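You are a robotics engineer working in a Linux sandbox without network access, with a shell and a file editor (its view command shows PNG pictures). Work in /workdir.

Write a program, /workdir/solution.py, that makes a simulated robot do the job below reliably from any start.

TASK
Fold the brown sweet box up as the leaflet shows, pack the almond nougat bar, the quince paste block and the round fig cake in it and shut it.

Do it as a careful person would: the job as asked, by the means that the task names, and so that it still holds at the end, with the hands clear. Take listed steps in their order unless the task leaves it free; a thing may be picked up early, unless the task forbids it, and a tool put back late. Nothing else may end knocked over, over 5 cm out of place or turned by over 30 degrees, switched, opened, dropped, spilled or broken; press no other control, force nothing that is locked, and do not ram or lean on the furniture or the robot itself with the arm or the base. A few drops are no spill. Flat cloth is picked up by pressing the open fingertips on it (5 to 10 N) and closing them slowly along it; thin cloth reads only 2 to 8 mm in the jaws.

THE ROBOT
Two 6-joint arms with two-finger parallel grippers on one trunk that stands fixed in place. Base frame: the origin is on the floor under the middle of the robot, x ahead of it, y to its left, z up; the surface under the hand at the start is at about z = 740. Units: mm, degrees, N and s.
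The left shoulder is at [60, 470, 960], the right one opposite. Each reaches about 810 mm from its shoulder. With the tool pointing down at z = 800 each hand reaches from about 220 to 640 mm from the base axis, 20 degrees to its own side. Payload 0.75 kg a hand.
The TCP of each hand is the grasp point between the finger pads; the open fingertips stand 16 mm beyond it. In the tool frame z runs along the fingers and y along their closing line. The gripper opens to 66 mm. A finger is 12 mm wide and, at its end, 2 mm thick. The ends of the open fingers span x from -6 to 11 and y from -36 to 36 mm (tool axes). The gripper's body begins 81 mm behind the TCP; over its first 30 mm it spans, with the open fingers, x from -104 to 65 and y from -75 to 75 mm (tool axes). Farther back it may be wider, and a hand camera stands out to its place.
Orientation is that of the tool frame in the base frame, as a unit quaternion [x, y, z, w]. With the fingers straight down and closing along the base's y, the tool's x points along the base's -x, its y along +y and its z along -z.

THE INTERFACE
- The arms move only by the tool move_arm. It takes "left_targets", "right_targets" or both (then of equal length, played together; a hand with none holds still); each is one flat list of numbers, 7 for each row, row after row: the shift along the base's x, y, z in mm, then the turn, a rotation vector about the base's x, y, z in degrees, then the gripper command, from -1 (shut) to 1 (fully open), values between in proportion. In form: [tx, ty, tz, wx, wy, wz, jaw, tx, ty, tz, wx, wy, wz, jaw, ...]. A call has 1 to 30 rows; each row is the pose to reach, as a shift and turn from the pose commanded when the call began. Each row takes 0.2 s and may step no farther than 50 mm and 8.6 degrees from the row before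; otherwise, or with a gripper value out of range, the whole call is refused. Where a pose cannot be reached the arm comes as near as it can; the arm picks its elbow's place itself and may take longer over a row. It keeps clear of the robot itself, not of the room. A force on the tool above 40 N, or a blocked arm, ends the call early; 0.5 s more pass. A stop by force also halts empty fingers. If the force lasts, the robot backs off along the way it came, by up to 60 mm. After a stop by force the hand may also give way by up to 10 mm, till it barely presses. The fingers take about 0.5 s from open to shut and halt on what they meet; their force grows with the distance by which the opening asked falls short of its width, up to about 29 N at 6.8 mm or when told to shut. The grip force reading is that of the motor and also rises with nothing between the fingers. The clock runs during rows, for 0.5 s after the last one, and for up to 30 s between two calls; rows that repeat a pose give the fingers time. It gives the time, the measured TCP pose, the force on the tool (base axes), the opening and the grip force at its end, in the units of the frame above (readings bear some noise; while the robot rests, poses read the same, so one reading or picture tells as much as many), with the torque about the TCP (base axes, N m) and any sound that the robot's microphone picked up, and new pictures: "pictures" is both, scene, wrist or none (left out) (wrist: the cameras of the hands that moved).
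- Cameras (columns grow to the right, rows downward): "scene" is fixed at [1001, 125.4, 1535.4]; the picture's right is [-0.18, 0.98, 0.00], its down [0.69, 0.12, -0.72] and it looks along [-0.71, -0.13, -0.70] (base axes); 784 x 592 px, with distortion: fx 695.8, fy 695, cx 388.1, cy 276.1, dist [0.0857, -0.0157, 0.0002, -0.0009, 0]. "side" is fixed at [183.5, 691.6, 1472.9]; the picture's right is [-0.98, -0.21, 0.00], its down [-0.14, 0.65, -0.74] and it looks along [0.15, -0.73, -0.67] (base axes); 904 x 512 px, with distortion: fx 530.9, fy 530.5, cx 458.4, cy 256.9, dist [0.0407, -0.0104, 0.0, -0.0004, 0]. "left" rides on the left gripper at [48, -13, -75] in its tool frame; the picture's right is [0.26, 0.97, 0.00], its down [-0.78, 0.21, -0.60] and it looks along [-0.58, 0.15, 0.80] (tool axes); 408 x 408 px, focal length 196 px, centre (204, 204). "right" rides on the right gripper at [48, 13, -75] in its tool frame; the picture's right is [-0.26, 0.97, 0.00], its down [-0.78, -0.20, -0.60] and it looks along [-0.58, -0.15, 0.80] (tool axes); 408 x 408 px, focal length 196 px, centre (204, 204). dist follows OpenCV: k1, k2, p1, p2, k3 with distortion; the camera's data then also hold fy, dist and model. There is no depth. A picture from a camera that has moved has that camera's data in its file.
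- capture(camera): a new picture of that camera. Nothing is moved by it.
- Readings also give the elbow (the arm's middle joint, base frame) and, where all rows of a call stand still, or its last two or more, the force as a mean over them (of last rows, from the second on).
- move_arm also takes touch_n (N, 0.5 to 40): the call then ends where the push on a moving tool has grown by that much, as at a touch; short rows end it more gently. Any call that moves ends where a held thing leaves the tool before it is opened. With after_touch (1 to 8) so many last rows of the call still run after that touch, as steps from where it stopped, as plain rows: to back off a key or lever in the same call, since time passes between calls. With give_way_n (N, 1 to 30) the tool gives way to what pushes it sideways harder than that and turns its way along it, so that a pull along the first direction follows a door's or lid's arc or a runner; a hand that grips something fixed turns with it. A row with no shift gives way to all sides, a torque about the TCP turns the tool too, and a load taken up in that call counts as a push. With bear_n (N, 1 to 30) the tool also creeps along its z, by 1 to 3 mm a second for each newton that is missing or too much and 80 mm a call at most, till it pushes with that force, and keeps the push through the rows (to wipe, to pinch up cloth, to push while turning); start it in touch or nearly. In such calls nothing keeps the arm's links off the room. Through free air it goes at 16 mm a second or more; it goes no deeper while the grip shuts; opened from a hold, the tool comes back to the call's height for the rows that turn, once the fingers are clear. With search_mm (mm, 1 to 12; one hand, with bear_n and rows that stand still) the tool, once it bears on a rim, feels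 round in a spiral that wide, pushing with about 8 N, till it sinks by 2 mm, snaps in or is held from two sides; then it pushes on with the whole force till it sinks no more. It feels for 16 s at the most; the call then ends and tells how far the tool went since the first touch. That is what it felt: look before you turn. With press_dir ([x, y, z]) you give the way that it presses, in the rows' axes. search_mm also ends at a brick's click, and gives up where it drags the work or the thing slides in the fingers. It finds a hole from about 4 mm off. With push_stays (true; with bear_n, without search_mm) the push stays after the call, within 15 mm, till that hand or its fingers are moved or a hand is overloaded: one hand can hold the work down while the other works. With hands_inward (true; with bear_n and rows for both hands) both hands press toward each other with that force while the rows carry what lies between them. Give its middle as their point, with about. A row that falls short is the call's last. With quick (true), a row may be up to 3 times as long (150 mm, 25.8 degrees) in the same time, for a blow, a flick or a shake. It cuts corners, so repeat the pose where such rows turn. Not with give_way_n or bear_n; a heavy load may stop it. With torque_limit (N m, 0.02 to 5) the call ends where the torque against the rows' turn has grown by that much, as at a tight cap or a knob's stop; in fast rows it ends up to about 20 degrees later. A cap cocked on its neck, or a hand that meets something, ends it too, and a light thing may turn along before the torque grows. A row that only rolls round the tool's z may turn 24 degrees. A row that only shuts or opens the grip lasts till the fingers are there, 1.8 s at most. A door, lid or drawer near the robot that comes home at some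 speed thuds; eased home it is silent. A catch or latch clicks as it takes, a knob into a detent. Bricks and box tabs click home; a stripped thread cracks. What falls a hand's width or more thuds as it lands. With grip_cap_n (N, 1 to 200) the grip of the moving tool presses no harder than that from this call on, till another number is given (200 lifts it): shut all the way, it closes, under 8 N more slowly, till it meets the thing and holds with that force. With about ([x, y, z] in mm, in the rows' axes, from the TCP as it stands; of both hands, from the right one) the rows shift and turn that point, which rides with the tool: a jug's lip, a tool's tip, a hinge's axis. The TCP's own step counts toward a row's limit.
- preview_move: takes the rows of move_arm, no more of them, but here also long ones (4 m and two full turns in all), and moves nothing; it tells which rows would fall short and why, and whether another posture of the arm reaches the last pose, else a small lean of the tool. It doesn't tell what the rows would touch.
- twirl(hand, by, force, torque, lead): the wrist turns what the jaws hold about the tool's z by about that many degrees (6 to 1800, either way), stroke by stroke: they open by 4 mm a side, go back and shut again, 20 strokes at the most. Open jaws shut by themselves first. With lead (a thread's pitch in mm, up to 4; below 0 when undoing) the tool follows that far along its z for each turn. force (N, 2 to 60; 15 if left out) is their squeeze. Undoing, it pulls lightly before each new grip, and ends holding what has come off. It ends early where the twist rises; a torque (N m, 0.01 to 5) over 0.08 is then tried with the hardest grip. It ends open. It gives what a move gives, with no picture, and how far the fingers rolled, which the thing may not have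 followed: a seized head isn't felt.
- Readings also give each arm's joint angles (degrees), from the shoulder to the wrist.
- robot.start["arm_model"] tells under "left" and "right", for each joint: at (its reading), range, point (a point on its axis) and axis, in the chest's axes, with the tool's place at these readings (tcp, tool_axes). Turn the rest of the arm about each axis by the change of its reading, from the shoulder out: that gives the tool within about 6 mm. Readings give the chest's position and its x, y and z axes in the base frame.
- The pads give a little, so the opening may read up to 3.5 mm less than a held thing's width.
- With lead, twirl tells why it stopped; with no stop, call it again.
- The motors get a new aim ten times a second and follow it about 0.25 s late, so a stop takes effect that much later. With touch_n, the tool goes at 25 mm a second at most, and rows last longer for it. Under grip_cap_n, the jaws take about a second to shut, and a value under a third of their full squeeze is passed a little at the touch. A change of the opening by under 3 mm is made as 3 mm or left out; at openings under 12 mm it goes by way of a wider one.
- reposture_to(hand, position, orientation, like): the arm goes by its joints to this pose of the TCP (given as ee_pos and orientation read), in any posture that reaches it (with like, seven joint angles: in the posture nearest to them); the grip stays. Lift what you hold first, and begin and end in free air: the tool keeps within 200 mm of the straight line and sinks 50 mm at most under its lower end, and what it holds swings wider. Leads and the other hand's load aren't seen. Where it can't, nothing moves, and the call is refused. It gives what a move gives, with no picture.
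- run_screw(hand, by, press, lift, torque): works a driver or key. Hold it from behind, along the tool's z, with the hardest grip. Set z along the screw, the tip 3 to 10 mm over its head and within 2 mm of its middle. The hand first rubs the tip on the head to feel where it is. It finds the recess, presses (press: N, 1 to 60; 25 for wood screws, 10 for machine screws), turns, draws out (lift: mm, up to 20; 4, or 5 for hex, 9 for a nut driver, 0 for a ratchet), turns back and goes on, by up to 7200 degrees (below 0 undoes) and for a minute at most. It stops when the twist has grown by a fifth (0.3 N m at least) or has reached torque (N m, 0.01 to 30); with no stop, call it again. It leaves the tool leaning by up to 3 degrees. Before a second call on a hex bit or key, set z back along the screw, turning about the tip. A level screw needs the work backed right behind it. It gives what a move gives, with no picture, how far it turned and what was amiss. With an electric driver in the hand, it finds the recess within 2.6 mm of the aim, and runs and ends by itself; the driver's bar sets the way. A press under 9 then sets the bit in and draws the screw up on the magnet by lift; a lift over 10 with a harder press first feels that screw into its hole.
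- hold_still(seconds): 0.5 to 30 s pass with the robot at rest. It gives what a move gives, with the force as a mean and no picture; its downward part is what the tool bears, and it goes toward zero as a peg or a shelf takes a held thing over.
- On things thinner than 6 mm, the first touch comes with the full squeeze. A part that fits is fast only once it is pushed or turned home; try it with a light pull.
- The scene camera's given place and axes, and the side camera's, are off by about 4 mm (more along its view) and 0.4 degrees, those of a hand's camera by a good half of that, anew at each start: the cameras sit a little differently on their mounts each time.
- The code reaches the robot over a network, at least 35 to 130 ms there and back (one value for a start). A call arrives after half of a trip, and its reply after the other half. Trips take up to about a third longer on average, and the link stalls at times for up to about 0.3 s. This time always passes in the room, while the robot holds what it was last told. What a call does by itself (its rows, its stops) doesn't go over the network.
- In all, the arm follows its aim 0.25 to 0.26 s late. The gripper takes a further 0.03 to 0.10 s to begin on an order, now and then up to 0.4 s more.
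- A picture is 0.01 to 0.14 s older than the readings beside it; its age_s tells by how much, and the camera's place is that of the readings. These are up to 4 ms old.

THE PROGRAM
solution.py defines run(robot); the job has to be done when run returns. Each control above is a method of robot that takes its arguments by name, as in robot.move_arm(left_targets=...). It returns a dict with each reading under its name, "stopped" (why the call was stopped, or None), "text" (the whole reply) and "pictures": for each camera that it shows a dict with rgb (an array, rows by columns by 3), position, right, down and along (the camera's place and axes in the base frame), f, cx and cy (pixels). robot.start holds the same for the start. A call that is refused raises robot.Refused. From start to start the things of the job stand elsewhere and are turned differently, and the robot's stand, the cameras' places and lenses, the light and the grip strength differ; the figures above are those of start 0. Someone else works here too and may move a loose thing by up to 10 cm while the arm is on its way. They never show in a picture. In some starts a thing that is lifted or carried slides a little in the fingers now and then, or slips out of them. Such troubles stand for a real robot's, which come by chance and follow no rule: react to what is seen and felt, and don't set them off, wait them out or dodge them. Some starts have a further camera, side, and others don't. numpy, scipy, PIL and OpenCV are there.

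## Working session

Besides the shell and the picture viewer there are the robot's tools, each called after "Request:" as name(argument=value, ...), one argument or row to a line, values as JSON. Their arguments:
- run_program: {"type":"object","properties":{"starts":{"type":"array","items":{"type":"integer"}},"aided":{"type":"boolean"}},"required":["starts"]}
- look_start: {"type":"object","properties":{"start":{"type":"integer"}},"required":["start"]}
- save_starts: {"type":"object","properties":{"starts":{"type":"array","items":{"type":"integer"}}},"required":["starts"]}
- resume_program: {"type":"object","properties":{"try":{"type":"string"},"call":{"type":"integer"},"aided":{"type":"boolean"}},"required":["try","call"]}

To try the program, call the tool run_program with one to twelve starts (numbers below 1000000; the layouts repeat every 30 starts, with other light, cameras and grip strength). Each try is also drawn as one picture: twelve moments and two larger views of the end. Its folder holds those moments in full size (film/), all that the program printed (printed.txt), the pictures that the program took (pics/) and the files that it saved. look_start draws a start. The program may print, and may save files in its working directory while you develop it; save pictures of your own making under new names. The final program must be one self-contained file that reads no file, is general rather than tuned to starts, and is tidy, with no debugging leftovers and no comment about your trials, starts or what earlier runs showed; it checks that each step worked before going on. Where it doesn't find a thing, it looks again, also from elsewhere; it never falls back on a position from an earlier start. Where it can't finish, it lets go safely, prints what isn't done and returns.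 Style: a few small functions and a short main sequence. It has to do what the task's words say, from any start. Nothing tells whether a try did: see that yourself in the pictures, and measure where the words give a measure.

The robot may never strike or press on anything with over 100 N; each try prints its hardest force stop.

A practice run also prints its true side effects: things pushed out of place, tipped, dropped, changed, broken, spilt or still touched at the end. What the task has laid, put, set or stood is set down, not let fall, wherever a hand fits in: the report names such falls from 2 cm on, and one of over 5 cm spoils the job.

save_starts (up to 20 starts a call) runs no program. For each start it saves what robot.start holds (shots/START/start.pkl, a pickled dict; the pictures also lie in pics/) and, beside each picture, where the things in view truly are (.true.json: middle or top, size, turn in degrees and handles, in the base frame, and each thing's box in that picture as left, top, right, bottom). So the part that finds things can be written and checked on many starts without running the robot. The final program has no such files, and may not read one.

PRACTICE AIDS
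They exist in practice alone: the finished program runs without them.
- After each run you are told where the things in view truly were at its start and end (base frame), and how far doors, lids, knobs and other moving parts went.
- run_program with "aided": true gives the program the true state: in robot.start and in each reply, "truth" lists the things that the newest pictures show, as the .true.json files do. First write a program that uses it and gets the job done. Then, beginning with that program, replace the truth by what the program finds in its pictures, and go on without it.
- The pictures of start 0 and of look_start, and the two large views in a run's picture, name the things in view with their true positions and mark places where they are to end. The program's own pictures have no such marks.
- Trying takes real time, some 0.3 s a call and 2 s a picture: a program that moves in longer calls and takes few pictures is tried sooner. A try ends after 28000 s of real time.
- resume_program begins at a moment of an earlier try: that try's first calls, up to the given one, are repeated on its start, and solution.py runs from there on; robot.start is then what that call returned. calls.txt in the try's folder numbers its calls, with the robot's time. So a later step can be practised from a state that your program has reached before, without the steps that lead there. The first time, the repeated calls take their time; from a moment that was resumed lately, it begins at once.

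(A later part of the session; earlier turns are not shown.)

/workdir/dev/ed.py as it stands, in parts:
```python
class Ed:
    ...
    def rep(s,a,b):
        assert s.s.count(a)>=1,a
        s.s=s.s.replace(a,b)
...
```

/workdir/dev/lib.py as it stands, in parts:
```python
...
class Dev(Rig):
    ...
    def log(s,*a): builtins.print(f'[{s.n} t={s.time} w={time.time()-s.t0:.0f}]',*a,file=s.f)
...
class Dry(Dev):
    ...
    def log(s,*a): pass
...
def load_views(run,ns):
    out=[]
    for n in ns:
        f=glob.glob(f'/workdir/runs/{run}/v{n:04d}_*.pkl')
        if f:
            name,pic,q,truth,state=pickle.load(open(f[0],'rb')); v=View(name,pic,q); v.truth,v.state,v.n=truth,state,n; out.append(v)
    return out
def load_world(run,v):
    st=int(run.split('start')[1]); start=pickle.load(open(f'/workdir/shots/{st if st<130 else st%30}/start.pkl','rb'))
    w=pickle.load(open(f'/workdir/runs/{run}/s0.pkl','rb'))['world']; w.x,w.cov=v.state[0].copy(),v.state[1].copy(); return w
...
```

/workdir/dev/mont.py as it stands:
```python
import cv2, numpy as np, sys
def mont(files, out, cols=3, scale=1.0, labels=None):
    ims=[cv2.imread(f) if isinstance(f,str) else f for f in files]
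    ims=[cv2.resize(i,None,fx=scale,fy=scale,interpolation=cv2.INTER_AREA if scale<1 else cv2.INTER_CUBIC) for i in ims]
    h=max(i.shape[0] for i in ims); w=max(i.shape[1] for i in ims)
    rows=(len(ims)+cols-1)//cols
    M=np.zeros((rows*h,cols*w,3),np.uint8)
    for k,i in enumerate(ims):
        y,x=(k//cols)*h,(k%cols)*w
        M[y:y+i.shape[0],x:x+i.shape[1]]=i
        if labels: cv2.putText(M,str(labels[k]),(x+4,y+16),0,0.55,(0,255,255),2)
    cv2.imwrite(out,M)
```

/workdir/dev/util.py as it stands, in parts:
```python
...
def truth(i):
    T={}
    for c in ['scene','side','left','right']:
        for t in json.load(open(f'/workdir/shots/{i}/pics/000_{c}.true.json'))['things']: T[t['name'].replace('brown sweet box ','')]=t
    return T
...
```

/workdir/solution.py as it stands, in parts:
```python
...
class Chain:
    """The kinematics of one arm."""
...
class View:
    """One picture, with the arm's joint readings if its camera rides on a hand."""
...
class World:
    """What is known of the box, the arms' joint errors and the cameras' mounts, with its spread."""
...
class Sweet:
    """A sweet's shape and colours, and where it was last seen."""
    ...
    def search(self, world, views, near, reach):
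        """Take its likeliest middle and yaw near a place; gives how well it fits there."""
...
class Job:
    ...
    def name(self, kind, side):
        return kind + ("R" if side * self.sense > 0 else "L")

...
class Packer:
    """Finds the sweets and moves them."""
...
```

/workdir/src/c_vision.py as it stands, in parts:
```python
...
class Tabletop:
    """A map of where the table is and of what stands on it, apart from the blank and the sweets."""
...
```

View /workdir/runs/063_start228/film.png

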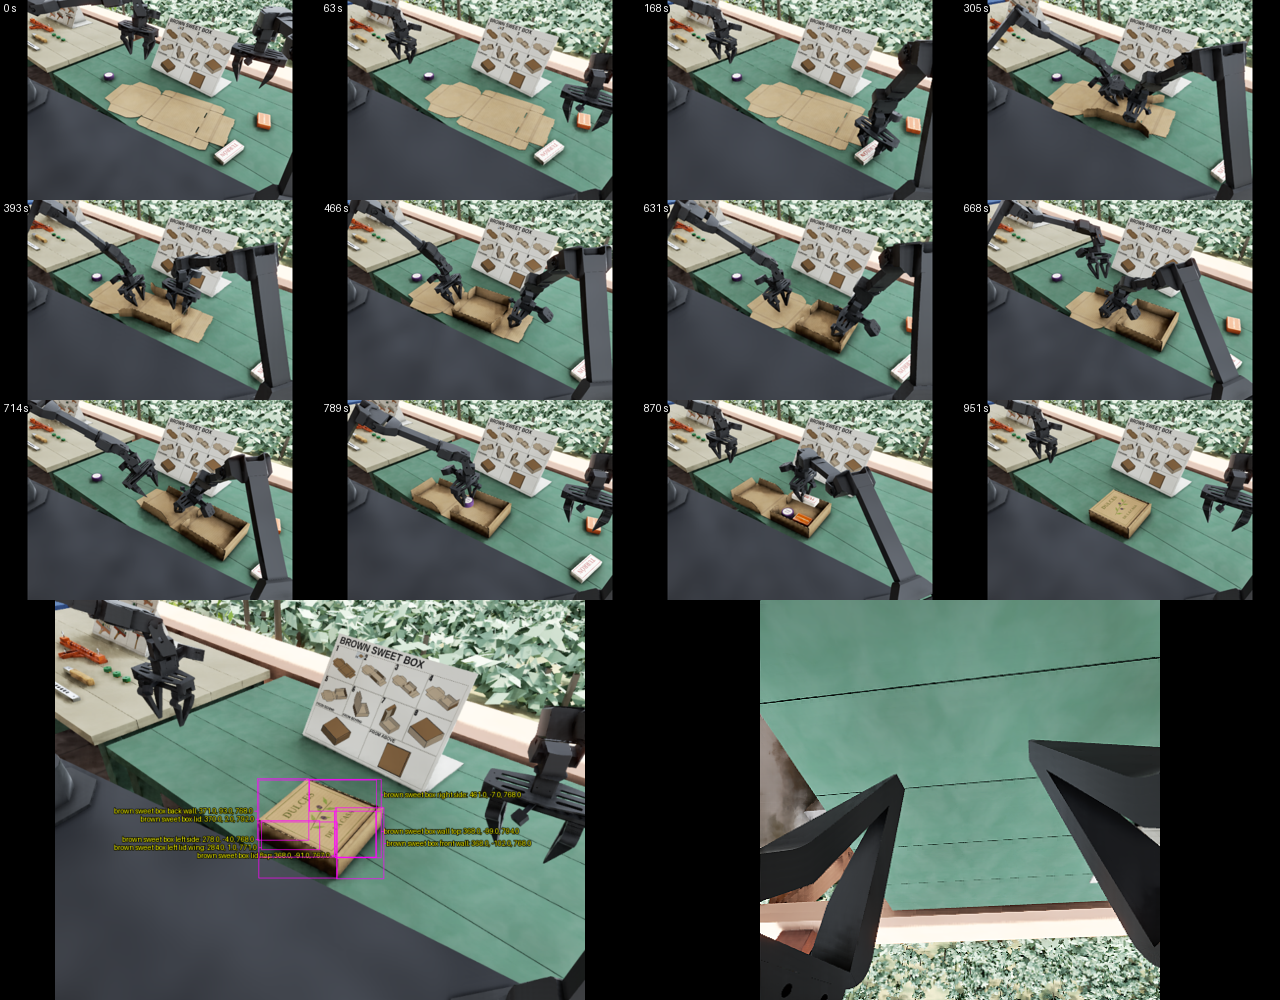

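```bash
cd /workdir && cp solution.py dev/sol_063.py
cat > dev/t_end.py <<'E'
import sys,glob,json,re,numpy as np,cv2
def crop(f,half=110,out=250):
    j=json.load(open(f[:-4]+'.json')); im=cv2.imread(f)
    c=j.get('camera',j)
    p=np.array([365,0,770.])-np.array(c['position'])
    q=np.array([p@np.array(c[k]) for k in('right','down','along')])
    fx=c.get('f',c.get('fx'))
    u=int(fx*q[0]/q[2]+c['cx']); v=int(fx*q[1]/q[2]+c['cy']); h=int(fx*170/q[2])
    im=cv2.copyMakeBorder(im,400,400,400,400,0)
    return cv2.resize(im[v+400-h:v+400+h,u+400-h:u+400+h],(out,out),interpolation=cv2.INTER_CUBIC)
tiles=[]
for d in sorted(glob.glob(sys.argv[1])):
    s=sorted(glob.glob(d+'/pics/*_scene.png'))
    a,b=crop(s[-3]),crop(s[-1])
    cv2.putText(a,d.split('start')[1],(4,18),0,0.6,(0,255,255),2)
    tiles.append(np.vstack([a,b]))
while len(tiles)%5 and len(tiles)%6: tiles.append(tiles[0]*0)
n=5 if len(tiles)%5==0 else 6
cv2.imwrite('m1.png',np.vstack([np.hstack(tiles[i:i+n]) for i in range(0,len(tiles),n)]))
E
python dev/t_end.py 'runs/063_*'
```

```text
(no output)
```

View /workdir/m1.png

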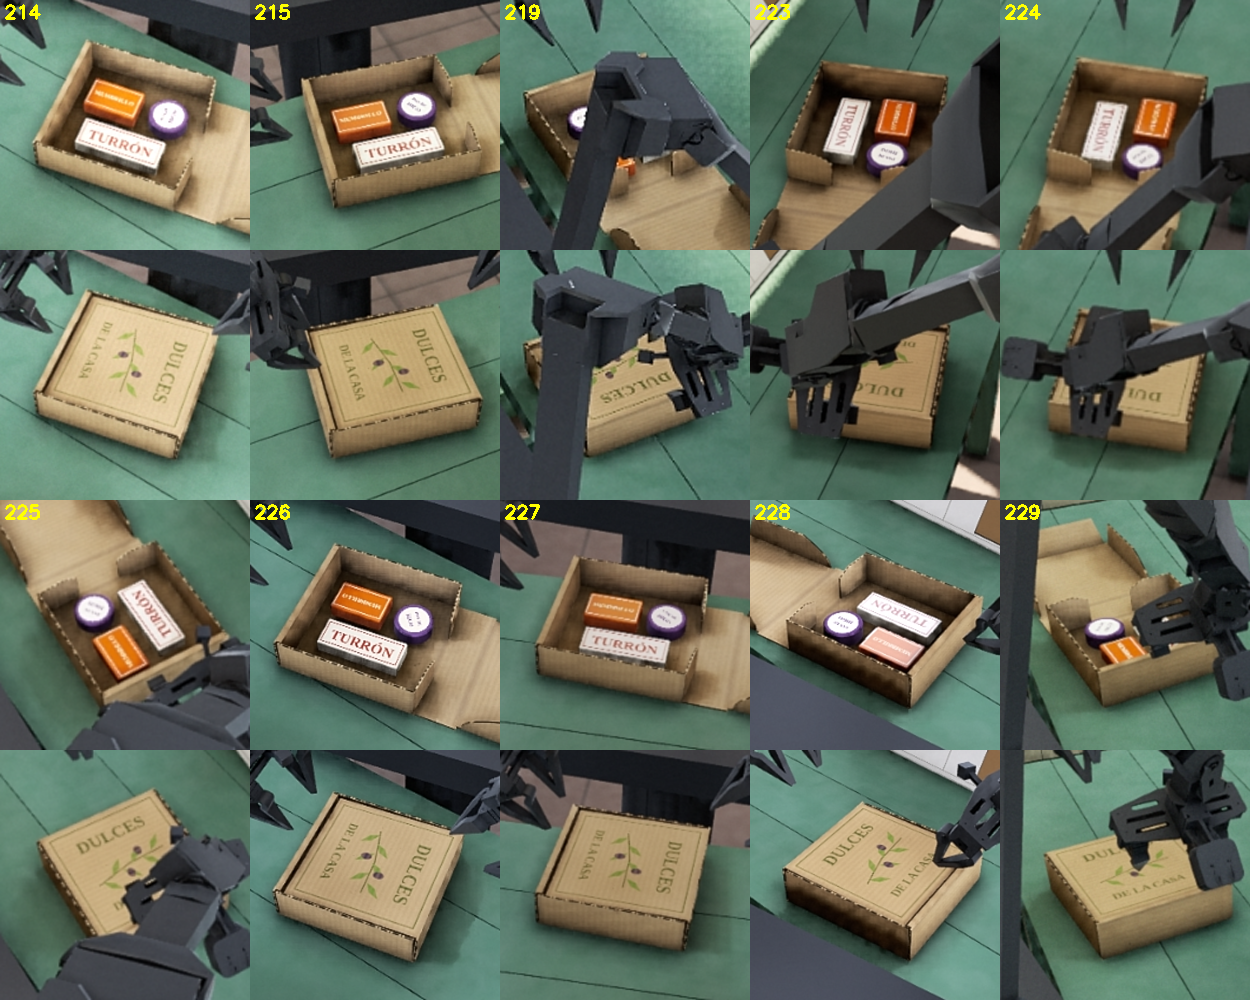

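```bash
cd /workdir && cat > dev/t_ord.py <<'E'
import sys,glob,json,pickle,numpy as np,cv2
sys.path.insert(0,'.')
import solution as S
start=pickle.load(open('shots/0/start.pkl','rb'))
tiles=[]
for d in sorted(glob.glob(sys.argv[1])):
    s=sorted(glob.glob(d+'/pics/*_scene.png'))[-3]
    f=[p for p in sorted(glob.glob(d+'/pics/*.png')) if p<s][-1]
    j=json.load(open(f[:-4]+'.json')); j=j.get('camera',j) if isinstance(j.get('camera'),dict) else j
    j['rgb']=cv2.imread(f)[...,::-1]
    w=S.World({h:S.Chain(start,h) for h in S.HANDS})
    v=S.View(f.split('_')[-1][:-4],j)
    class R: world=w
    out=[]
    for sw in S.Packer(R).sweets:
        fit=sw.search(w,[v],np.array([365,0,0])+sw.spot,60); out.append(f"{sw.name[:6]} {fit:.2f}")
    print(d[-3:],f[-13:],*out)
    t=cv2.resize(cv2.imread(f),(250,250)); cv2.putText(t,d[-3:],(4,18),0,0.6,(0,255,255),2); tiles.append(t)
while len(tiles)%5: tiles.append(tiles[0]*0)
cv2.imwrite('m1.png',np.vstack([np.hstack(tiles[i:i+5]) for i in range(0,len(tiles),5)]))
E
python dev/t_ord.py 'runs/060_*'; python dev/t_ord.py 'runs/063_*'
```

```text
210 498_right.png round  0.35 quince 0.57 almond 0.68
211 487_right.png round  0.48 quince 0.67 almond 0.75
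212 453_right.png round  0.45 quince 0.52 almond 0.70
213 496_right.png round  0.49 quince 0.65 almond 0.86
216 448_right.png round  0.49 quince 0.62 almond 0.85
217 445_right.png round  0.48 quince 0.64 almond 0.80
218 468_right.png round  0.53 quince 0.64 almond 0.76
220 471_right.png round  0.51 quince 0.63 almond 0.61
221 522_right.png round  0.55 quince 0.66 almond 0.82
222 469_right.png round  0.45 quince 0.66 almond 0.77
214 452_right.png round  0.72 quince 0.64 almond 0.76
215 483_right.png round  0.84 quince 0.64 almond 0.81
219 478_right.png round  0.42 quince 0.57 almond 0.79
223 446_right.png round  0.77 quince 0.51 almond 0.59
224 487_right.png round  0.52 quince 0.63 almond 0.81
225 446_right.png round  0.54 quince 0.67 almond 0.86
226 481_right.png round  0.59 quince 0.54 almond 0.62
227 481_right.png round  0.51 quince 0.64 almond 0.81
228 512_right.png round  0.50 quince 0.64 almond 0.74
229 444_right.png round  0.51 quince 0.65 almond 0.87
```

View /workdir/m1.png

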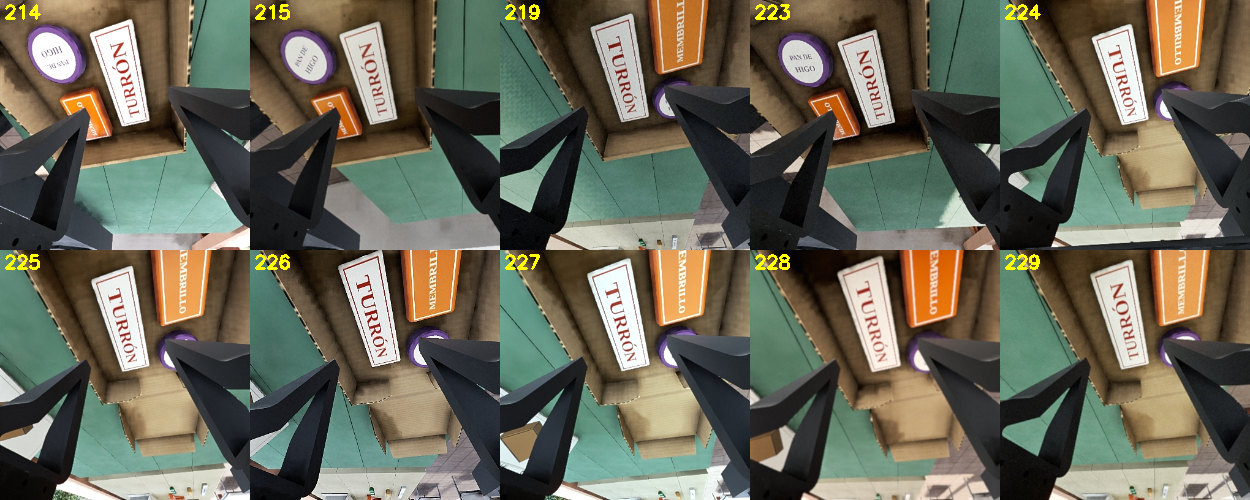

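```bash
cd /workdir && cat > /tmp/c.py <<'E'
import sys,glob,json,numpy as np,cv2
sys.path.insert(0,'.')
import solution as S
pal=np.uint8([[0,0,0],[0,160,0],[40,90,140],[255,255,255],[0,140,255],[160,0,120]])
t=[]
for f in ['runs/060_start220/pics/471_right.png','runs/063_start223/pics/446_right.png','runs/063_start226/pics/481_right.png','runs/060_start210/pics/498_right.png']:
    j=json.load(open(f[:-4]+'.json')); j=j.get('camera',j) if isinstance(j.get('camera'),dict) else j
    j['rgb']=cv2.imread(f)[...,::-1]
    t.append(cv2.resize(pal[S.View('right',j).colours],(250,250)))
cv2.imwrite('m1.png',np.hstack(t))
E
python /tmp/c.py; grep -n "Sweet(\"" src/*.py; grep -n "packer.sweets" src/*.py; cat dev/stub.py
```

```text
src/f_pack.py:21:            Sweet("round fig cake", (54, 54, 22), [0, -1, -1, 0.3, -1, 1.5], 4, (-28, 47)),
src/f_pack.py:22:            Sweet("quince paste block", (75, 48, 22), [0, -1, -1, 0, 1, -1], 5.5, (-30, -33)),
src/f_pack.py:23:            Sweet("almond nougat bar", (115, 42, 20), [0, -1, -1, 1, -1, -1], 5.5, (34, 0)),
src/g_main.py:8:    for sweet in packer.sweets:
src/g_main.py:22:    for sweet in packer.sweets:
import sys; sys.path.insert(0,'/workdir/dev')
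from lib import *
def run(robot): guard(robot, pipeline)
```

View /workdir/m1.png

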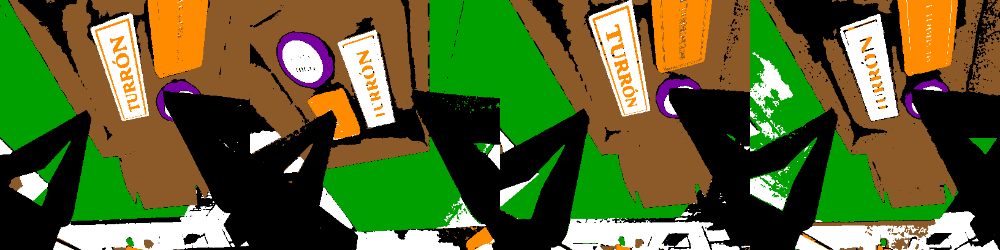

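```bash
cd /workdir && ls dev/; grep -h -i "almond" runs/05[678]_*/log.txt | head -8; grep -n "fit" dev/lib.py
```

```text
__pycache__
an1.pkl
an1.py
an10.py
an2.py
an3.py
an4.py
an5.py
an6.py
an7.py
an8.py
an9.py
build.py
cls.py
col.py
e.sh
ed.py
ev.sh
fit0.py
gather.py
gs.py
kin.py
l.sh
last.sh
lib.py
model.py
mont.py
s.sh
scan.py
show.py
smoke.py
sol_060.py
sol_063.py
stub.py
stub_drop.py
stub_noside.py
t_back.py
t_bw.py
t_dry.py
t_end.py
t_find.py
t_in.py
t_loc.py
t_look.py
t_ord.py
t_reach.py
t_rim.py
t_scan.py
t_sum.py
t_sw.py
t_top.py
top.py
tr.py
util.py
v.py
[97 t=127.2 w=141] STEP 4 setting the almond nougat bar aside
[441 t=789.0 w=1029] STEP 18 packing the almond nougat bar
[81 t=108.5 w=120] STEP 4 setting the almond nougat bar aside
[402 t=756.8 w=994] STEP 18 packing the almond nougat bar
[66 t=76.2 w=95] STEP 4 setting the almond nougat bar aside
[409 t=743.9 w=983] STEP 18 packing the almond nougat bar
[66 t=76.4 w=101] STEP 4 setting the almond nougat bar aside
[457 t=826.4 w=1119] STEP 18 packing the almond nougat bar
```

```bash
cd /workdir && cat > dev/t_bar.py <<'E'
import sys,glob,json,pickle,numpy as np,cv2
from multiprocessing import Pool
sys.path.insert(0,'.')
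import solution as S
cv2.setNumThreads(1)
start=pickle.load(open('shots/0/start.pkl','rb'))
def one(d):
    if 'folded, packed' not in open(d+'/printed.txt').read() and not glob.glob(d+'/log.txt'): return
    if glob.glob(d+'/log.txt') and ('STEP 19' not in open(d+'/log.txt').read() or 'NOT DONE' in open(d+'/log.txt').read()): return
    fs=[f for f in sorted(glob.glob(d+'/pics/*.png'))]
    # wrist pictures that were taken alone
    solo=[f for a,f in zip(fs,fs[1:]) if f.endswith('right.png') and a.endswith('right.png')][-3:]
    out=[]
    for f in solo:
        j=json.load(open(f[:-4]+'.json')); j=j.get('camera',j) if isinstance(j.get('camera'),dict) else j
        j['rgb']=cv2.imread(f)[...,::-1]
        w=S.World({h:S.Chain(start,h) for h in S.HANDS}); v=S.View('right',j)
        near=np.array(j['position'])+np.array(j['along'])*60
        for like in (-1,-0.3):
            sw=S.Sweet("bar",(115,42,20),[0,-1,-1,1,like,-1],5,(0,0))
            out.append(sw.search(w,[v],near,120))
    return d[5:],out
with Pool(8) as p: R=[r for r in p.map(one,sorted(sum((glob.glob(g) for g in sys.argv[1:]),[]))) if r]
A=np.array([r[1] for r in R]); print(len(A))
for q in (0,5,10,25,50): print(q,np.percentile(A,q,axis=0).round(2))
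for r in sorted(R,key=lambda r:min(r[1]))[:8]: print(r[0],np.round(r[1],2))
E
python dev/t_bar.py 'runs/063_*' 'runs/060_*' 'runs/05[678]_*'
```

```text
43
0 [0.18 0.18 0.23 0.2  0.22 0.22]
5 [0.2  0.19 0.25 0.24 0.24 0.24]
10 [0.2  0.2  0.26 0.26 0.25 0.25]
25 [0.21 0.21 0.27 0.26 0.26 0.26]
50 [0.68 0.76 0.63 0.72 0.62 0.71]
056_start23 [0.18 0.18 0.23 0.2  0.76 0.8 ]
057_start80 [0.19 0.19 0.26 0.26 0.25 0.25]
057_start38 [0.21 0.19 0.27 0.24 0.23 0.23]
058_start25 [0.19 0.19 0.27 0.27 0.24 0.24]
056_start25 [0.2  0.2  0.27 0.27 0.24 0.24]
056_start14 [0.21 0.2  0.27 0.24 0.26 0.25]
058_start111 [0.2  0.2  0.26 0.26 0.26 0.26]
056_start54 [0.21 0.21 0.26 0.26 0.26 0.26]
```

```bash
cd /workdir && python dev/t_bar.py 'runs/063_*' 'runs/060_*'; sed -n 1,40p dev/t_scan.py
```

```text
20
0 [0.68 0.76 0.63 0.72 0.58 0.62]
5 [0.69 0.76 0.64 0.73 0.61 0.69]
10 [0.73 0.78 0.71 0.74 0.62 0.71]
25 [0.8  0.84 0.74 0.79 0.71 0.74]
50 [0.82 0.86 0.76 0.8  0.78 0.82]
063_start223 [0.81 0.86 0.77 0.82 0.58 0.62]
060_start220 [0.68 0.76 0.63 0.72 0.61 0.69]
063_start226 [0.7  0.79 0.64 0.73 0.62 0.71]
060_start210 [0.73 0.76 0.72 0.74 0.68 0.71]
060_start212 [0.83 0.86 0.8  0.84 0.7  0.73]
063_start228 [0.85 0.88 0.78 0.82 0.71 0.74]
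060_start211 [0.78 0.84 0.73 0.8  0.75 0.8 ]
060_start217 [0.82 0.85 0.74 0.78 0.8  0.83]
import sys,re; sys.path.insert(0,'/workdir/dev')
from lib import *
for run in sys.argv[1:]:
    L=open(f'/workdir/runs/{run}/log.txt').read()
    for k,folds in((6,['sideR']),(7,['sideL']),(8,['earFR','earFL']),(9,['earBR','earBL']),(13,['wingR']),(14,['wingL']),(15,['flap'])):
        m=re.search(rf'\[(\d+) .*STEP {k} ',L)
        if not m: continue
        n=int(m[1]); V=load_views(run,range(n-2,n+1)); w=load_world(run,V[0]); T={}
        for v in V: T.update(v.truth)
        w.loosen(2,.7); w.observe(V)
        for f in folds:
          for VV in (V,[v for v in V if v.name!='side']):
            A=np.arange(-20,131,10); t=time.time(); S=w.support(VV,[{f:a} for a in A])
            print(run[-2:],f,'true',T.get(f,{}).get('now'),'best',A[S.argmax()],' '.join(f'{x:.0f}' for x in S.max()-S),f'{time.time()-t:.1f}s')
```

```bash
cd /workdir && cat dev/t_sw.py; grep -n "def load_views" -A22 dev/lib.py; nproc
```

```text
"""replays sweet searches of saved runs"""
import os; os.environ['OMP_NUM_THREADS']=os.environ['OPENBLAS_NUM_THREADS']='1'
import sys,re; sys.path.insert(0,'/workdir/dev')
from lib import *
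from multiprocessing import Pool
cv2.setNumThreads(1)
S={s.name.split()[1]:s for s in Packer(type('R',(),{'world':0})).sweets}
def err(s,r,V):
    t=[v.truth[s.name] for v in V if s.name in v.truth]
    return (np.linalg.norm((r[0]-t[-1]['centre'])[:2]),0 if s.round else (r[1]-t[-1]['yaw']+90)%180-90) if t else (-1,0)
def one(run):
    L=open(f'/workdir/runs/{run}/log.txt').read(); out=[]
    if 'far' in sys.argv[1]:
        n=int(re.search(r'\[(\d+) .*FIND',L)[1]); V=[v for v in load_views(run,range(n-22,n+1))[-12:] if v.name!='side' or 'side' in sys.argv[1]]; w=load_world(run,V[-1])
        for k,s in S.items():
            t=time.time(); r=search3(s,w,V,[450,0],720); out.append((run,'far',k,n,r[2],*err(s,r,V),time.time()-t))
            r=search3(s,w,V,[480,-400*np.sign(r[0][1])],340); out.append((run,'none',k,n,r[2],0,0,0))
    else:
      for n,k in re.findall(r'\[(\d+) .*FIND (\w+) \[.(?:left|right).\]',L):
        V=load_views(run,[int(n)]); s=S[k]
        if s.name in V[0].truth:
            c=V[0].truth[s.name]['centre']; r=search3(s,load_world(run,V[0]),V,np.array(c)+[20,-20,0],120); out.append((run,'box' if c[2]>752 else 'near',k,int(n),r[2],*err(s,r,V),0))
    return out
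if __name__=='__main__':
    with Pool(2) as p: R=sum(p.map(one,sorted(f.split('/')[-2] for f in glob.glob(f'/workdir/runs/{(sys.argv+["04[4-9]"])[2]}_*/s0.pkl')),1),[])
    for kind,k in sorted({r[1:3] for r in R}):
        A=[r for r in R if r[1:3]==(kind,k)]; a=np.array([r[4:] for r in A])
        print(kind,k,len(A),'fit',np.percentile(a[:,0]*100,[0,10,50,100]).round(),'err',np.abs(a[:,1:]).max(0),[(r[0][:3]+'_'+r[0][9:],r[3],round(100*r[4]),round(r[5]),round(r[6])) for r in A if (r[4]>.5 if kind=='none' else r[4]<.62 or r[5]>16 or abs(r[6])>7)])
269:def load_views(run,ns):
270-    out=[]
271-    for n in ns:
272-        f=glob.glob(f'/workdir/runs/{run}/v{n:04d}_*.pkl')
273-        if f:
274-            name,pic,q,truth,state=pickle.load(open(f[0],'rb')); v=View(name,pic,q); v.truth,v.state,v.n=truth,state,n; out.append(v)
275-    return out
276-def load_world(run,v):
277-    st=int(run.split('start')[1]); start=pickle.load(open(f'/workdir/shots/{st if st<130 else st%30}/start.pkl','rb'))
278-    w=pickle.load(open(f'/workdir/runs/{run}/s0.pkl','rb'))['world']; w.x,w.cov=v.state[0].copy(),v.state[1].copy(); return w
279-PAL=np.uint8([(0,0,0),(0,160,0),(40,90,140),(255,255,255),(0,120,255),(200,0,160)])
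280-def around(run,ns,p,half=45,sc=3):
281-    ims=[];cl=[];lab=[]
282-    for v in load_views(run,ns):
283-        w=load_world(run,v); u=project(v.picture,w.camera(v),np.array(p,float)); M=np.array([[sc,0,sc*(half-u[0])],[0,sc,sc*(half-u[1])]])
284-        ims.append(cv2.warpAffine(v.picture['rgb'][:,:,::-1],M,(2*half*sc,)*2,flags=cv2.INTER_CUBIC)); cl.append(cv2.warpAffine(PAL[v.colours],M,(2*half*sc,)*2,flags=cv2.INTER_NEAREST)); lab.append(f'{v.n} {v.name}')
285-    mont(ims+cl,'/workdir/m1.png',len(ims),1,lab*2)
286-def which(robot,pattern):
287-    """the checkpoint whose arm readings match robot.start"""
288-    best=None
289-    for f in glob.glob('/workdir/runs/'+pattern):
290-        A=pickle.load(open(f,'rb'))['arms']; d=sum(np.abs(A[h].q-np.array(robot.start[h+'_joint angles'])[Chain.JOINTS]).sum() for h in HANDS)
291-        if best is None or d<best[0]: best=d,f
2
```

```bash
cd /workdir && cat > dev/t_like.py <<'E'
"""replays the bar's whole-table search for several likes"""
import os; os.environ['OMP_NUM_THREADS']=os.environ['OPENBLAS_NUM_THREADS']='1'
import sys,re; sys.path.insert(0,'/workdir/dev')
from lib import *
from multiprocessing import Pool
cv2.setNumThreads(1)
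def one(run):
    L=open(f'/workdir/runs/{run}/log.txt').read()
    n=int(re.search(r'\[(\d+) .*STEP 2 ',L)[1]); V=load_views(run,range(n-26,n+1))
    k=16 if any(v.name=='side' for v in V) else 12
    V=[v for v in V[-k:] if v.name!='side']
    if not V: return
    w=load_world(run,V[-1]); out=[]
    t=[v.truth['almond nougat bar'] for v in V if 'almond nougat bar' in v.truth][-1]
    for like in (-1,-0.3):
        s=Sweet("bar",(115,42,20),[0,-1,-1,1,like,-1],5,(0,0))
        fit=s.search(w,V,Tabletop.MIDDLE,720); e=np.linalg.norm((s.middle-t['centre'])[:2])
        none=s.search(w,V,np.array([480,-400*np.sign(t['centre'][1])]),340)
        q=[v.truth['quince paste block'] for v in V if 'quince paste block' in v.truth][-1]
        out+=[fit,e,none,s.search(w,V,np.array(q['centre']),10)]
    return out
if __name__=='__main__':
    with Pool(2) as p: A=np.array([r for r in p.map(one,sorted(f.split('/')[-2] for f in glob.glob('/workdir/runs/05[1678]_*/s0.pkl')),1) if r])
    print(len(A),'fit err elsewhere on-quince | same')
    for q in (0,10,50,90,100): print(q,np.percentile(A,q,axis=0).round(2))
E
timeout 570 python dev/t_like.py
```

```text
38 fit err elsewhere on-quince | same
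0 [0.7 2.  0.3 0.3 0.7 2.  0.3 0.2]
10 [0.8 2.2 0.4 0.3 0.9 2.  0.4 0.4]
50 [0.9 3.4 0.5 0.4 0.9 3.4 0.5 0.4]
90 [0.9 7.1 0.6 0.4 0.9 7.1 0.6 0.5]
100 [0.9 7.8 0.7 0.5 0.9 7.8 0.7 0.5]
```

```bash
cd /workdir && sed -i 's/for q in (0,10,50,90,100): print(q,np.percentile(A,q,axis=0).round(2))/for q in (0,10,50,90,100): print(q,np.percentile(np.c_[A,A[:,0]-A[:,2],A[:,4]-A[:,6]]*100,q,axis=0).round())/' dev/t_like.py && timeout 570 python dev/t_like.py
```

```text
38 fit err elsewhere on-quince | same
0 [ 69. 200.  27.  26.  72. 200.  27.  24.  24.  24.]
10 [ 84. 217.  39.  31.  86. 200.  43.  38.  28.  29.]
50 [ 89. 338.  53.  38.  90. 338.  53.  42.  36.  37.]
90 [ 92. 707.  58.  44.  92. 711.  58.  48.  47.  47.]
100 [ 93. 781.  67.  46.  93. 781.  67.  51.  65.  65.]
```

```bash
cd /workdir && python - <<'E'
import sys; sys.path.insert(0,'dev')
from ed import Ed
with Ed('src/f_pack.py') as e:
    e.rep('''            Sweet("round fig cake", (54, 54, 22), [0, -1, -1, 0.3, -1, 1.5], 4, (-28, 47)),
            Sweet("quince paste block", (75, 48, 22), [0, -1, -1, 0, 1, -1], 5.5, (-30, -33)),
            Sweet("almond nougat bar", (115, 42, 20), [0, -1, -1, 1, -1, -1], 5.5, (34, 0)),
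''','''            Sweet("almond nougat bar", (115, 42, 20), [0, -1, -1, 1, -0.5, -1], 5.5, (34, 0)),
            Sweet("quince paste block", (75, 48, 22), [0, -1, -1, 0, 1, -1], 5.5, (-30, -33)),
            Sweet("round fig cake", (54, 54, 22), [0, -1, -1, 0.3, -1, 1.5], 4, (-28, 47)),
''')
with Ed('src/g_main.py') as e:
    e.rep('''    for sweet in packer.sweets:
        yield f"setting''','''    for sweet in reversed(packer.sweets):
        yield f"setting''')
E
python dev/build.py && python dev/smoke.py && diff solution.py dev/sol_063.py
```

```text
1423 lines
smoke ok 71
1230,1231d1229
<             Sweet("almond nougat bar", (115, 42, 20), [0, -1, -1, 1, -0.5, -1], 5.5, (34, 0)),
<             Sweet("quince paste block", (75, 48, 22), [0, -1, -1, 0, 1, -1], 5.5, (-30, -33)),
1232a1231,1232
>             Sweet("quince paste block", (75, 48, 22), [0, -1, -1, 0, 1, -1], 5.5, (-30, -33)),
>             Sweet("almond nougat bar", (115, 42, 20), [0, -1, -1, 1, -1, -1], 5.5, (34, 0)),
1383c1383
<     for sweet in reversed(packer.sweets):
---
>     for sweet in packer.sweets:
```

Request:
run_program(
  starts=[230,231,232,233,234,235,236,237,238,239,249],
  aided=false,
)

```text
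start 230: the program ran to its end; ended at 865 s after 466 calls; force stops 0; side effects: none; picture: runs/064_start230/film.png
truly, at the start (base frame, mm): brown sweet box middle [409.0, -35.0, 741.0], turned 10.0 degrees; almond nougat bar middle [432.0, -392.0, 750.0], turned -83.0 degrees; brown sweet box inside top [409.0, -34.0, 743.0], turned 10.0 degrees; quince paste block middle [612.0, -188.0, 751.0], turned -129.0 degrees; round fig cake middle [505.0, 531.0, 751.0], turned 71.0 degrees; brown sweet box left front ear middle [315.0, -177.0, 741.0], turned to -0.0 degrees (shut 90.0, open 0.0); brown sweet box left side middle [293.0, -57.0, 741.0], turned to 0.0 degrees (shut 90.0, open 0.0); brown sweet box front wall middle [431.0, -157.0, 741.0], turned to -0.0 degrees (shut 90.0, open 0.0); brown sweet box wall top middle [436.0, -186.0, 741.0], turned to -0.0 degrees (shut 90.0, open 0.0); brown sweet box inner wall middle [442.0, -215.0, 741.0], turned to -0.0 degrees (shut 90.0, open 0.0); brown sweet box lid middle [365.0, 202.0, 741.0], turned to 0.0 degrees (shut 90.0, open 0.0); brown sweet box left lid wing middle [258.0, 186.0, 741.0], turned to 0.0 degrees (shut 90.0, open 0.0); brown sweet box back wall middle [387.0, 86.0, 741.0], turned to -0.0 degrees (shut 90.0, open 0.0); brown sweet box left back ear middle [271.0, 64.0, 741.0], turned to 0.0 degrees (shut 90.0, open 0.0); brown sweet box right front ear middle [547.0, -135.0, 741.0], turned to -0.0 degrees (shut 90.0, open 0.0); brown sweet box right side middle [525.0, -14.0, 741.0], turned to 0.0 degrees (shut 90.0, open 0.0)
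truly, at the end (base frame, mm): brown sweet box wall top middle [372.0, -89.0, 794.0], turned to 91.5 degrees (shut 90.0, open 0.0); brown sweet box back wall middle [373.0, 102.0, 768.0], turned to 88.8 degrees (shut 90.0, open 0.0); brown sweet box front wall middle [372.0, -92.0, 768.0], turned to 89.5 degrees (shut 90.0, open 0.0); brown sweet box inner wall middle [372.0, -85.0, 768.0], turned to 88.9 degrees (shut 90.0, open 0.0); brown sweet box lid middle [373.0, 11.0, 792.0], turned to 93.0 degrees (shut 90.0, open 0.0); brown sweet box left lid wing middle [287.0, 9.0, 771.0], turned to 93.8 degrees (shut 90.0, open 0.0); brown sweet box left side middle [281.0, 6.0, 768.0], turned to 89.5 degrees (shut 90.0, open 0.0); brown sweet box right lid wing middle [459.0, 8.0, 771.0], turned to 92.5 degrees (shut 90.0, open 0.0); sweet box leaflet middle [720.0, 205.0, 873.0], turned -83.0 degrees; brown sweet box right side middle [464.0, 4.0, 768.0], turned to 89.8 degrees (shut 90.0, open 0.0)
truly, parts that move: brown sweet box left front ear turns from 90 (shut) to 0 (open) degrees: -0 at the start, -58.8 to 137.2 on the way, 89.6 at the end; brown sweet box left side turns from 90 (shut) to 0 (open) degrees: 0 at the start, 0 to 154.9 on the way, 89.5 at the end; brown sweet box front wall turns from 90 (shut) to 0 (open) degrees: -0 at the start, -0.1 to 93.7 on the way, 89.5 at the end; brown sweet box wall top turns from 90 (shut) to 0 (open) degrees: -0 at the start, -0 to 96.2 on the way, 91.5 at the end; brown sweet box inner wall turns from 90 (shut) to 0 (open) degrees: -0 at the start, -0 to 117.6 on the way, 88.9 at the end; brown sweet box lid turns from 90 (shut) to 0 (open) degrees: 0 at the start, -1.1 to 93 on the way, 93 at the end; brown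 sweet box left lid wing turns from 90 (shut) to 0 (open) degrees: 0 at the start, 0 to 161.5 on the way, 93.8 at the end; brown sweet box back wall turns from 90 (shut) to 0 (open) degrees: -0 at the start, -0.2 to 90.5 on the way, 88.8 at the end
The box is folded, packed and shut.

start 231: the program ran to its end; ended at 917 s after 498 calls; force stops 0; side effects: none; picture: runs/064_start231/film.png
truly, at the start (base frame, mm): brown sweet box middle [418.0, -1.0, 741.0], turned -4.0 degrees; almond nougat bar middle [517.0, -385.0, 750.0], turned -14.0 degrees; brown sweet box inside top [418.0, 0.0, 743.0], turned -4.0 degrees; quince paste block middle [371.0, -318.0, 751.0], turned 105.0 degrees; round fig cake middle [506.0, 466.0, 751.0], turned -151.0 degrees; brown sweet box inner wall middle [405.0, -184.0, 741.0], turned to -0.0 degrees (shut 90.0, open 0.0); brown sweet box wall top middle [407.0, -154.0, 741.0], turned to -0.0 degrees (shut 90.0, open 0.0); brown sweet box front wall middle [410.0, -124.0, 741.0], turned to -0.0 degrees (shut 90.0, open 0.0); brown sweet box left front ear middle [292.0, -116.0, 741.0], turned to -0.0 degrees (shut 90.0, open 0.0); brown sweet box left back ear middle [309.0, 129.0, 741.0], turned to 0.0 degrees (shut 90.0, open 0.0); brown sweet box left side middle [300.0, 7.0, 741.0], turned to 0.0 degrees (shut 90.0, open 0.0); brown sweet box right front ear middle [527.0, -132.0, 741.0], turned to -0.0 degrees (shut 90.0, open 0.0); brown sweet box back wall middle [427.0, 122.0, 741.0], turned to -0.0 degrees (shut 90.0, open 0.0); brown sweet box left lid wing middle [327.0, 250.0, 741.0], turned to 0.0 degrees (shut 90.0, open 0.0); brown sweet box right side middle [536.0, -10.0, 741.0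], turned to 0.0 degrees (shut 90.0, open 0.0); brown sweet box lid middle [435.0, 239.0, 741.0], turned to 0.0 degrees (shut 90.0, open 0.0)
truly, at the end (base frame, mm): brown sweet box wall top middle [365.0, -99.0, 794.0], turned to 91.5 degrees (shut 90.0, open 0.0); brown sweet box front wall middle [365.0, -102.0, 768.0], turned to 89.5 degrees (shut 90.0, open 0.0); brown sweet box back wall middle [369.0, 92.0, 768.0], turned to 87.8 degrees (shut 90.0, open 0.0); brown sweet box inner wall middle [365.0, -96.0, 768.0], turned to 88.5 degrees (shut 90.0, open 0.0); brown sweet box lid flap middle [366.0, -91.0, 766.0], turned to 84.8 degrees (shut 90.0, open 0.0); brown sweet box lid middle [367.0, 1.0, 791.0], turned to 94.1 degrees (shut 90.0, open 0.0); brown sweet box left side middle [276.0, -4.0, 768.0], turned to 89.9 degrees (shut 90.0, open 0.0); brown sweet box right side middle [459.0, -7.0, 768.0], turned to 90.1 degrees (shut 90.0, open 0.0); brown sweet box right lid wing middle [455.0, -3.0, 770.0], turned to 88.1 degrees (shut 90.0, open 0.0)
truly, parts that move: brown sweet box inner wall turns from 90 (shut) to 0 (open) degrees: -0 at the start, -0.9 to 111.9 on the way, 88.5 at the end; brown sweet box wall top turns from 90 (shut) to 0 (open) degrees: -0 at the start, -0.1 to 97.1 on the way, 91.5 at the end; brown sweet box front wall turns from 90 (shut) to 0 (open) degrees: -0 at the start, -0.6 to 90.5 on the way, 89.5 at the end; brown sweet box left front ear turns from 90 (shut) to 0 (open) degrees: -0 at the start, -57.2 to 136.5 on the way, 89.6 at the end; brown sweet box left back ear turns from 90 (shut) to 0 (open) degrees: 0 at the start, -57.2 to 153.4 on the way, 89.5 at the end; brown sweet box left side turns from 90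 (shut) to 0 (open) degrees: 0 at the start, 0 to 154.5 on the way, 89.9 at the end; brown sweet box right front ear turns from 90 (shut) to 0 (open) degrees: -0 at the start, -71.8 to 138.2 on the way, 89.6 at the end; brown sweet box back wall turns from 90 (shut) to 0 (open) degrees: -0 at the start, -0.2 to 90.5 on the way, 87.8 at the end
The box is folded, packed and shut.

start 232: the program ran to its end; ended at 872 s after 460 calls; force stops 0; side effects: none; picture: runs/064_start232/film.png
truly, at the start (base frame, mm): brown sweet box middle [434.0, -90.0, 741.0], turned -10.0 degrees; almond nougat bar middle [310.0, -455.0, 750.0], turned 158.0 degrees; brown sweet box inside top [434.0, -89.0, 743.0], turned -10.0 degrees; quince paste block middle [544.0, -479.0, 751.0], turned 46.0 degrees; round fig cake middle [650.0, 310.0, 751.0], turned -161.0 degrees; brown sweet box left back ear middle [338.0, 50.0, 741.0], turned to 0.0 degrees (shut 90.0, open 0.0); brown sweet box inner wall middle [403.0, -270.0, 741.0], turned to -0.0 degrees (shut 90.0, open 0.0); brown sweet box back wall middle [455.0, 31.0, 741.0], turned to -0.0 degrees (shut 90.0, open 0.0); brown sweet box left lid wing middle [369.0, 169.0, 741.0], turned to 0.0 degrees (shut 90.0, open 0.0); brown sweet box left side middle [318.0, -71.0, 741.0], turned to 0.0 degrees (shut 90.0, open 0.0); brown sweet box wall top middle [408.0, -241.0, 741.0], turned to -0.0 degrees (shut 90.0, open 0.0); brown sweet box lid middle [475.0, 147.0, 741.0], turned to 0.0 degrees (shut 90.0, open 0.0); brown sweet box front wall middle [413.0, -212.0, 741.0], turned to -0.0 degrees (shut 90.0, open 0.0); brown sweet box right front ear middle [530.0, -231.0, 741.0], turned to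 -0.0 degrees (shut 90.0, open 0.0); brown sweet box left front ear middle [297.0, -191.0, 741.0], turned to -0.0 degrees (shut 90.0, open 0.0); brown sweet box right back ear middle [571.0, 10.0, 741.0], turned to 0.0 degrees (shut 90.0, open 0.0)
truly, at the end (base frame, mm): brown sweet box wall top middle [361.0, -98.0, 794.0], turned to 91.2 degrees (shut 90.0, open 0.0); brown sweet box front wall middle [361.0, -101.0, 768.0], turned to 89.5 degrees (shut 90.0, open 0.0); brown sweet box inner wall middle [361.0, -94.0, 768.0], turned to 89.2 degrees (shut 90.0, open 0.0); brown sweet box back wall middle [360.0, 93.0, 768.0], turned to 88.7 degrees (shut 90.0, open 0.0); brown sweet box lid flap middle [361.0, -90.0, 767.0], turned to 85.6 degrees (shut 90.0, open 0.0); brown sweet box lid middle [360.0, 2.0, 792.0], turned to 93.0 degrees (shut 90.0, open 0.0); brown sweet box left side middle [269.0, -4.0, 768.0], turned to 89.7 degrees (shut 90.0, open 0.0); brown sweet box right side middle [452.0, -4.0, 768.0], turned to 89.5 degrees (shut 90.0, open 0.0); brown sweet box right lid wing middle [446.0, -1.0, 771.0], turned to 95.1 degrees (shut 90.0, open 0.0)
truly, parts that move: brown sweet box left back ear turns from 90 (shut) to 0 (open) degrees: 0 at the start, -58.5 to 149.7 on the way, 89.5 at the end; brown sweet box inner wall turns from 90 (shut) to 0 (open) degrees: -0 at the start, -0 to 117.6 on the way, 89.2 at the end; brown sweet box back wall turns from 90 (shut) to 0 (open) degrees: -0 at the start, -0.5 to 90.5 on the way, 88.7 at the end; brown sweet box left lid wing turns from 90 (shut) to 0 (open) degrees: 0 at the start, 0 to 160.5 on the way, 93.9 at the end; brown sweet box left side turns from 90 (shut) to 0 (open) degrees: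 0 at the start, 0 to 154.8 on the way, 89.7 at the end; brown sweet box wall top turns from 90 (shut) to 0 (open) degrees: -0 at the start, -0 to 95.9 on the way, 91.2 at the end; brown sweet box lid turns from 90 (shut) to 0 (open) degrees: 0 at the start, -1.5 to 93 on the way, 93 at the end; brown sweet box front wall turns from 90 (shut) to 0 (open) degrees: -0 at the start, -0.1 to 92.8 on the way, 89.5 at the end
The box is folded, packed and shut.

start 233: the program ran to its end; ended at 874 s after 467 calls; force stops 0; side effects: none; picture: runs/064_start233/film.png
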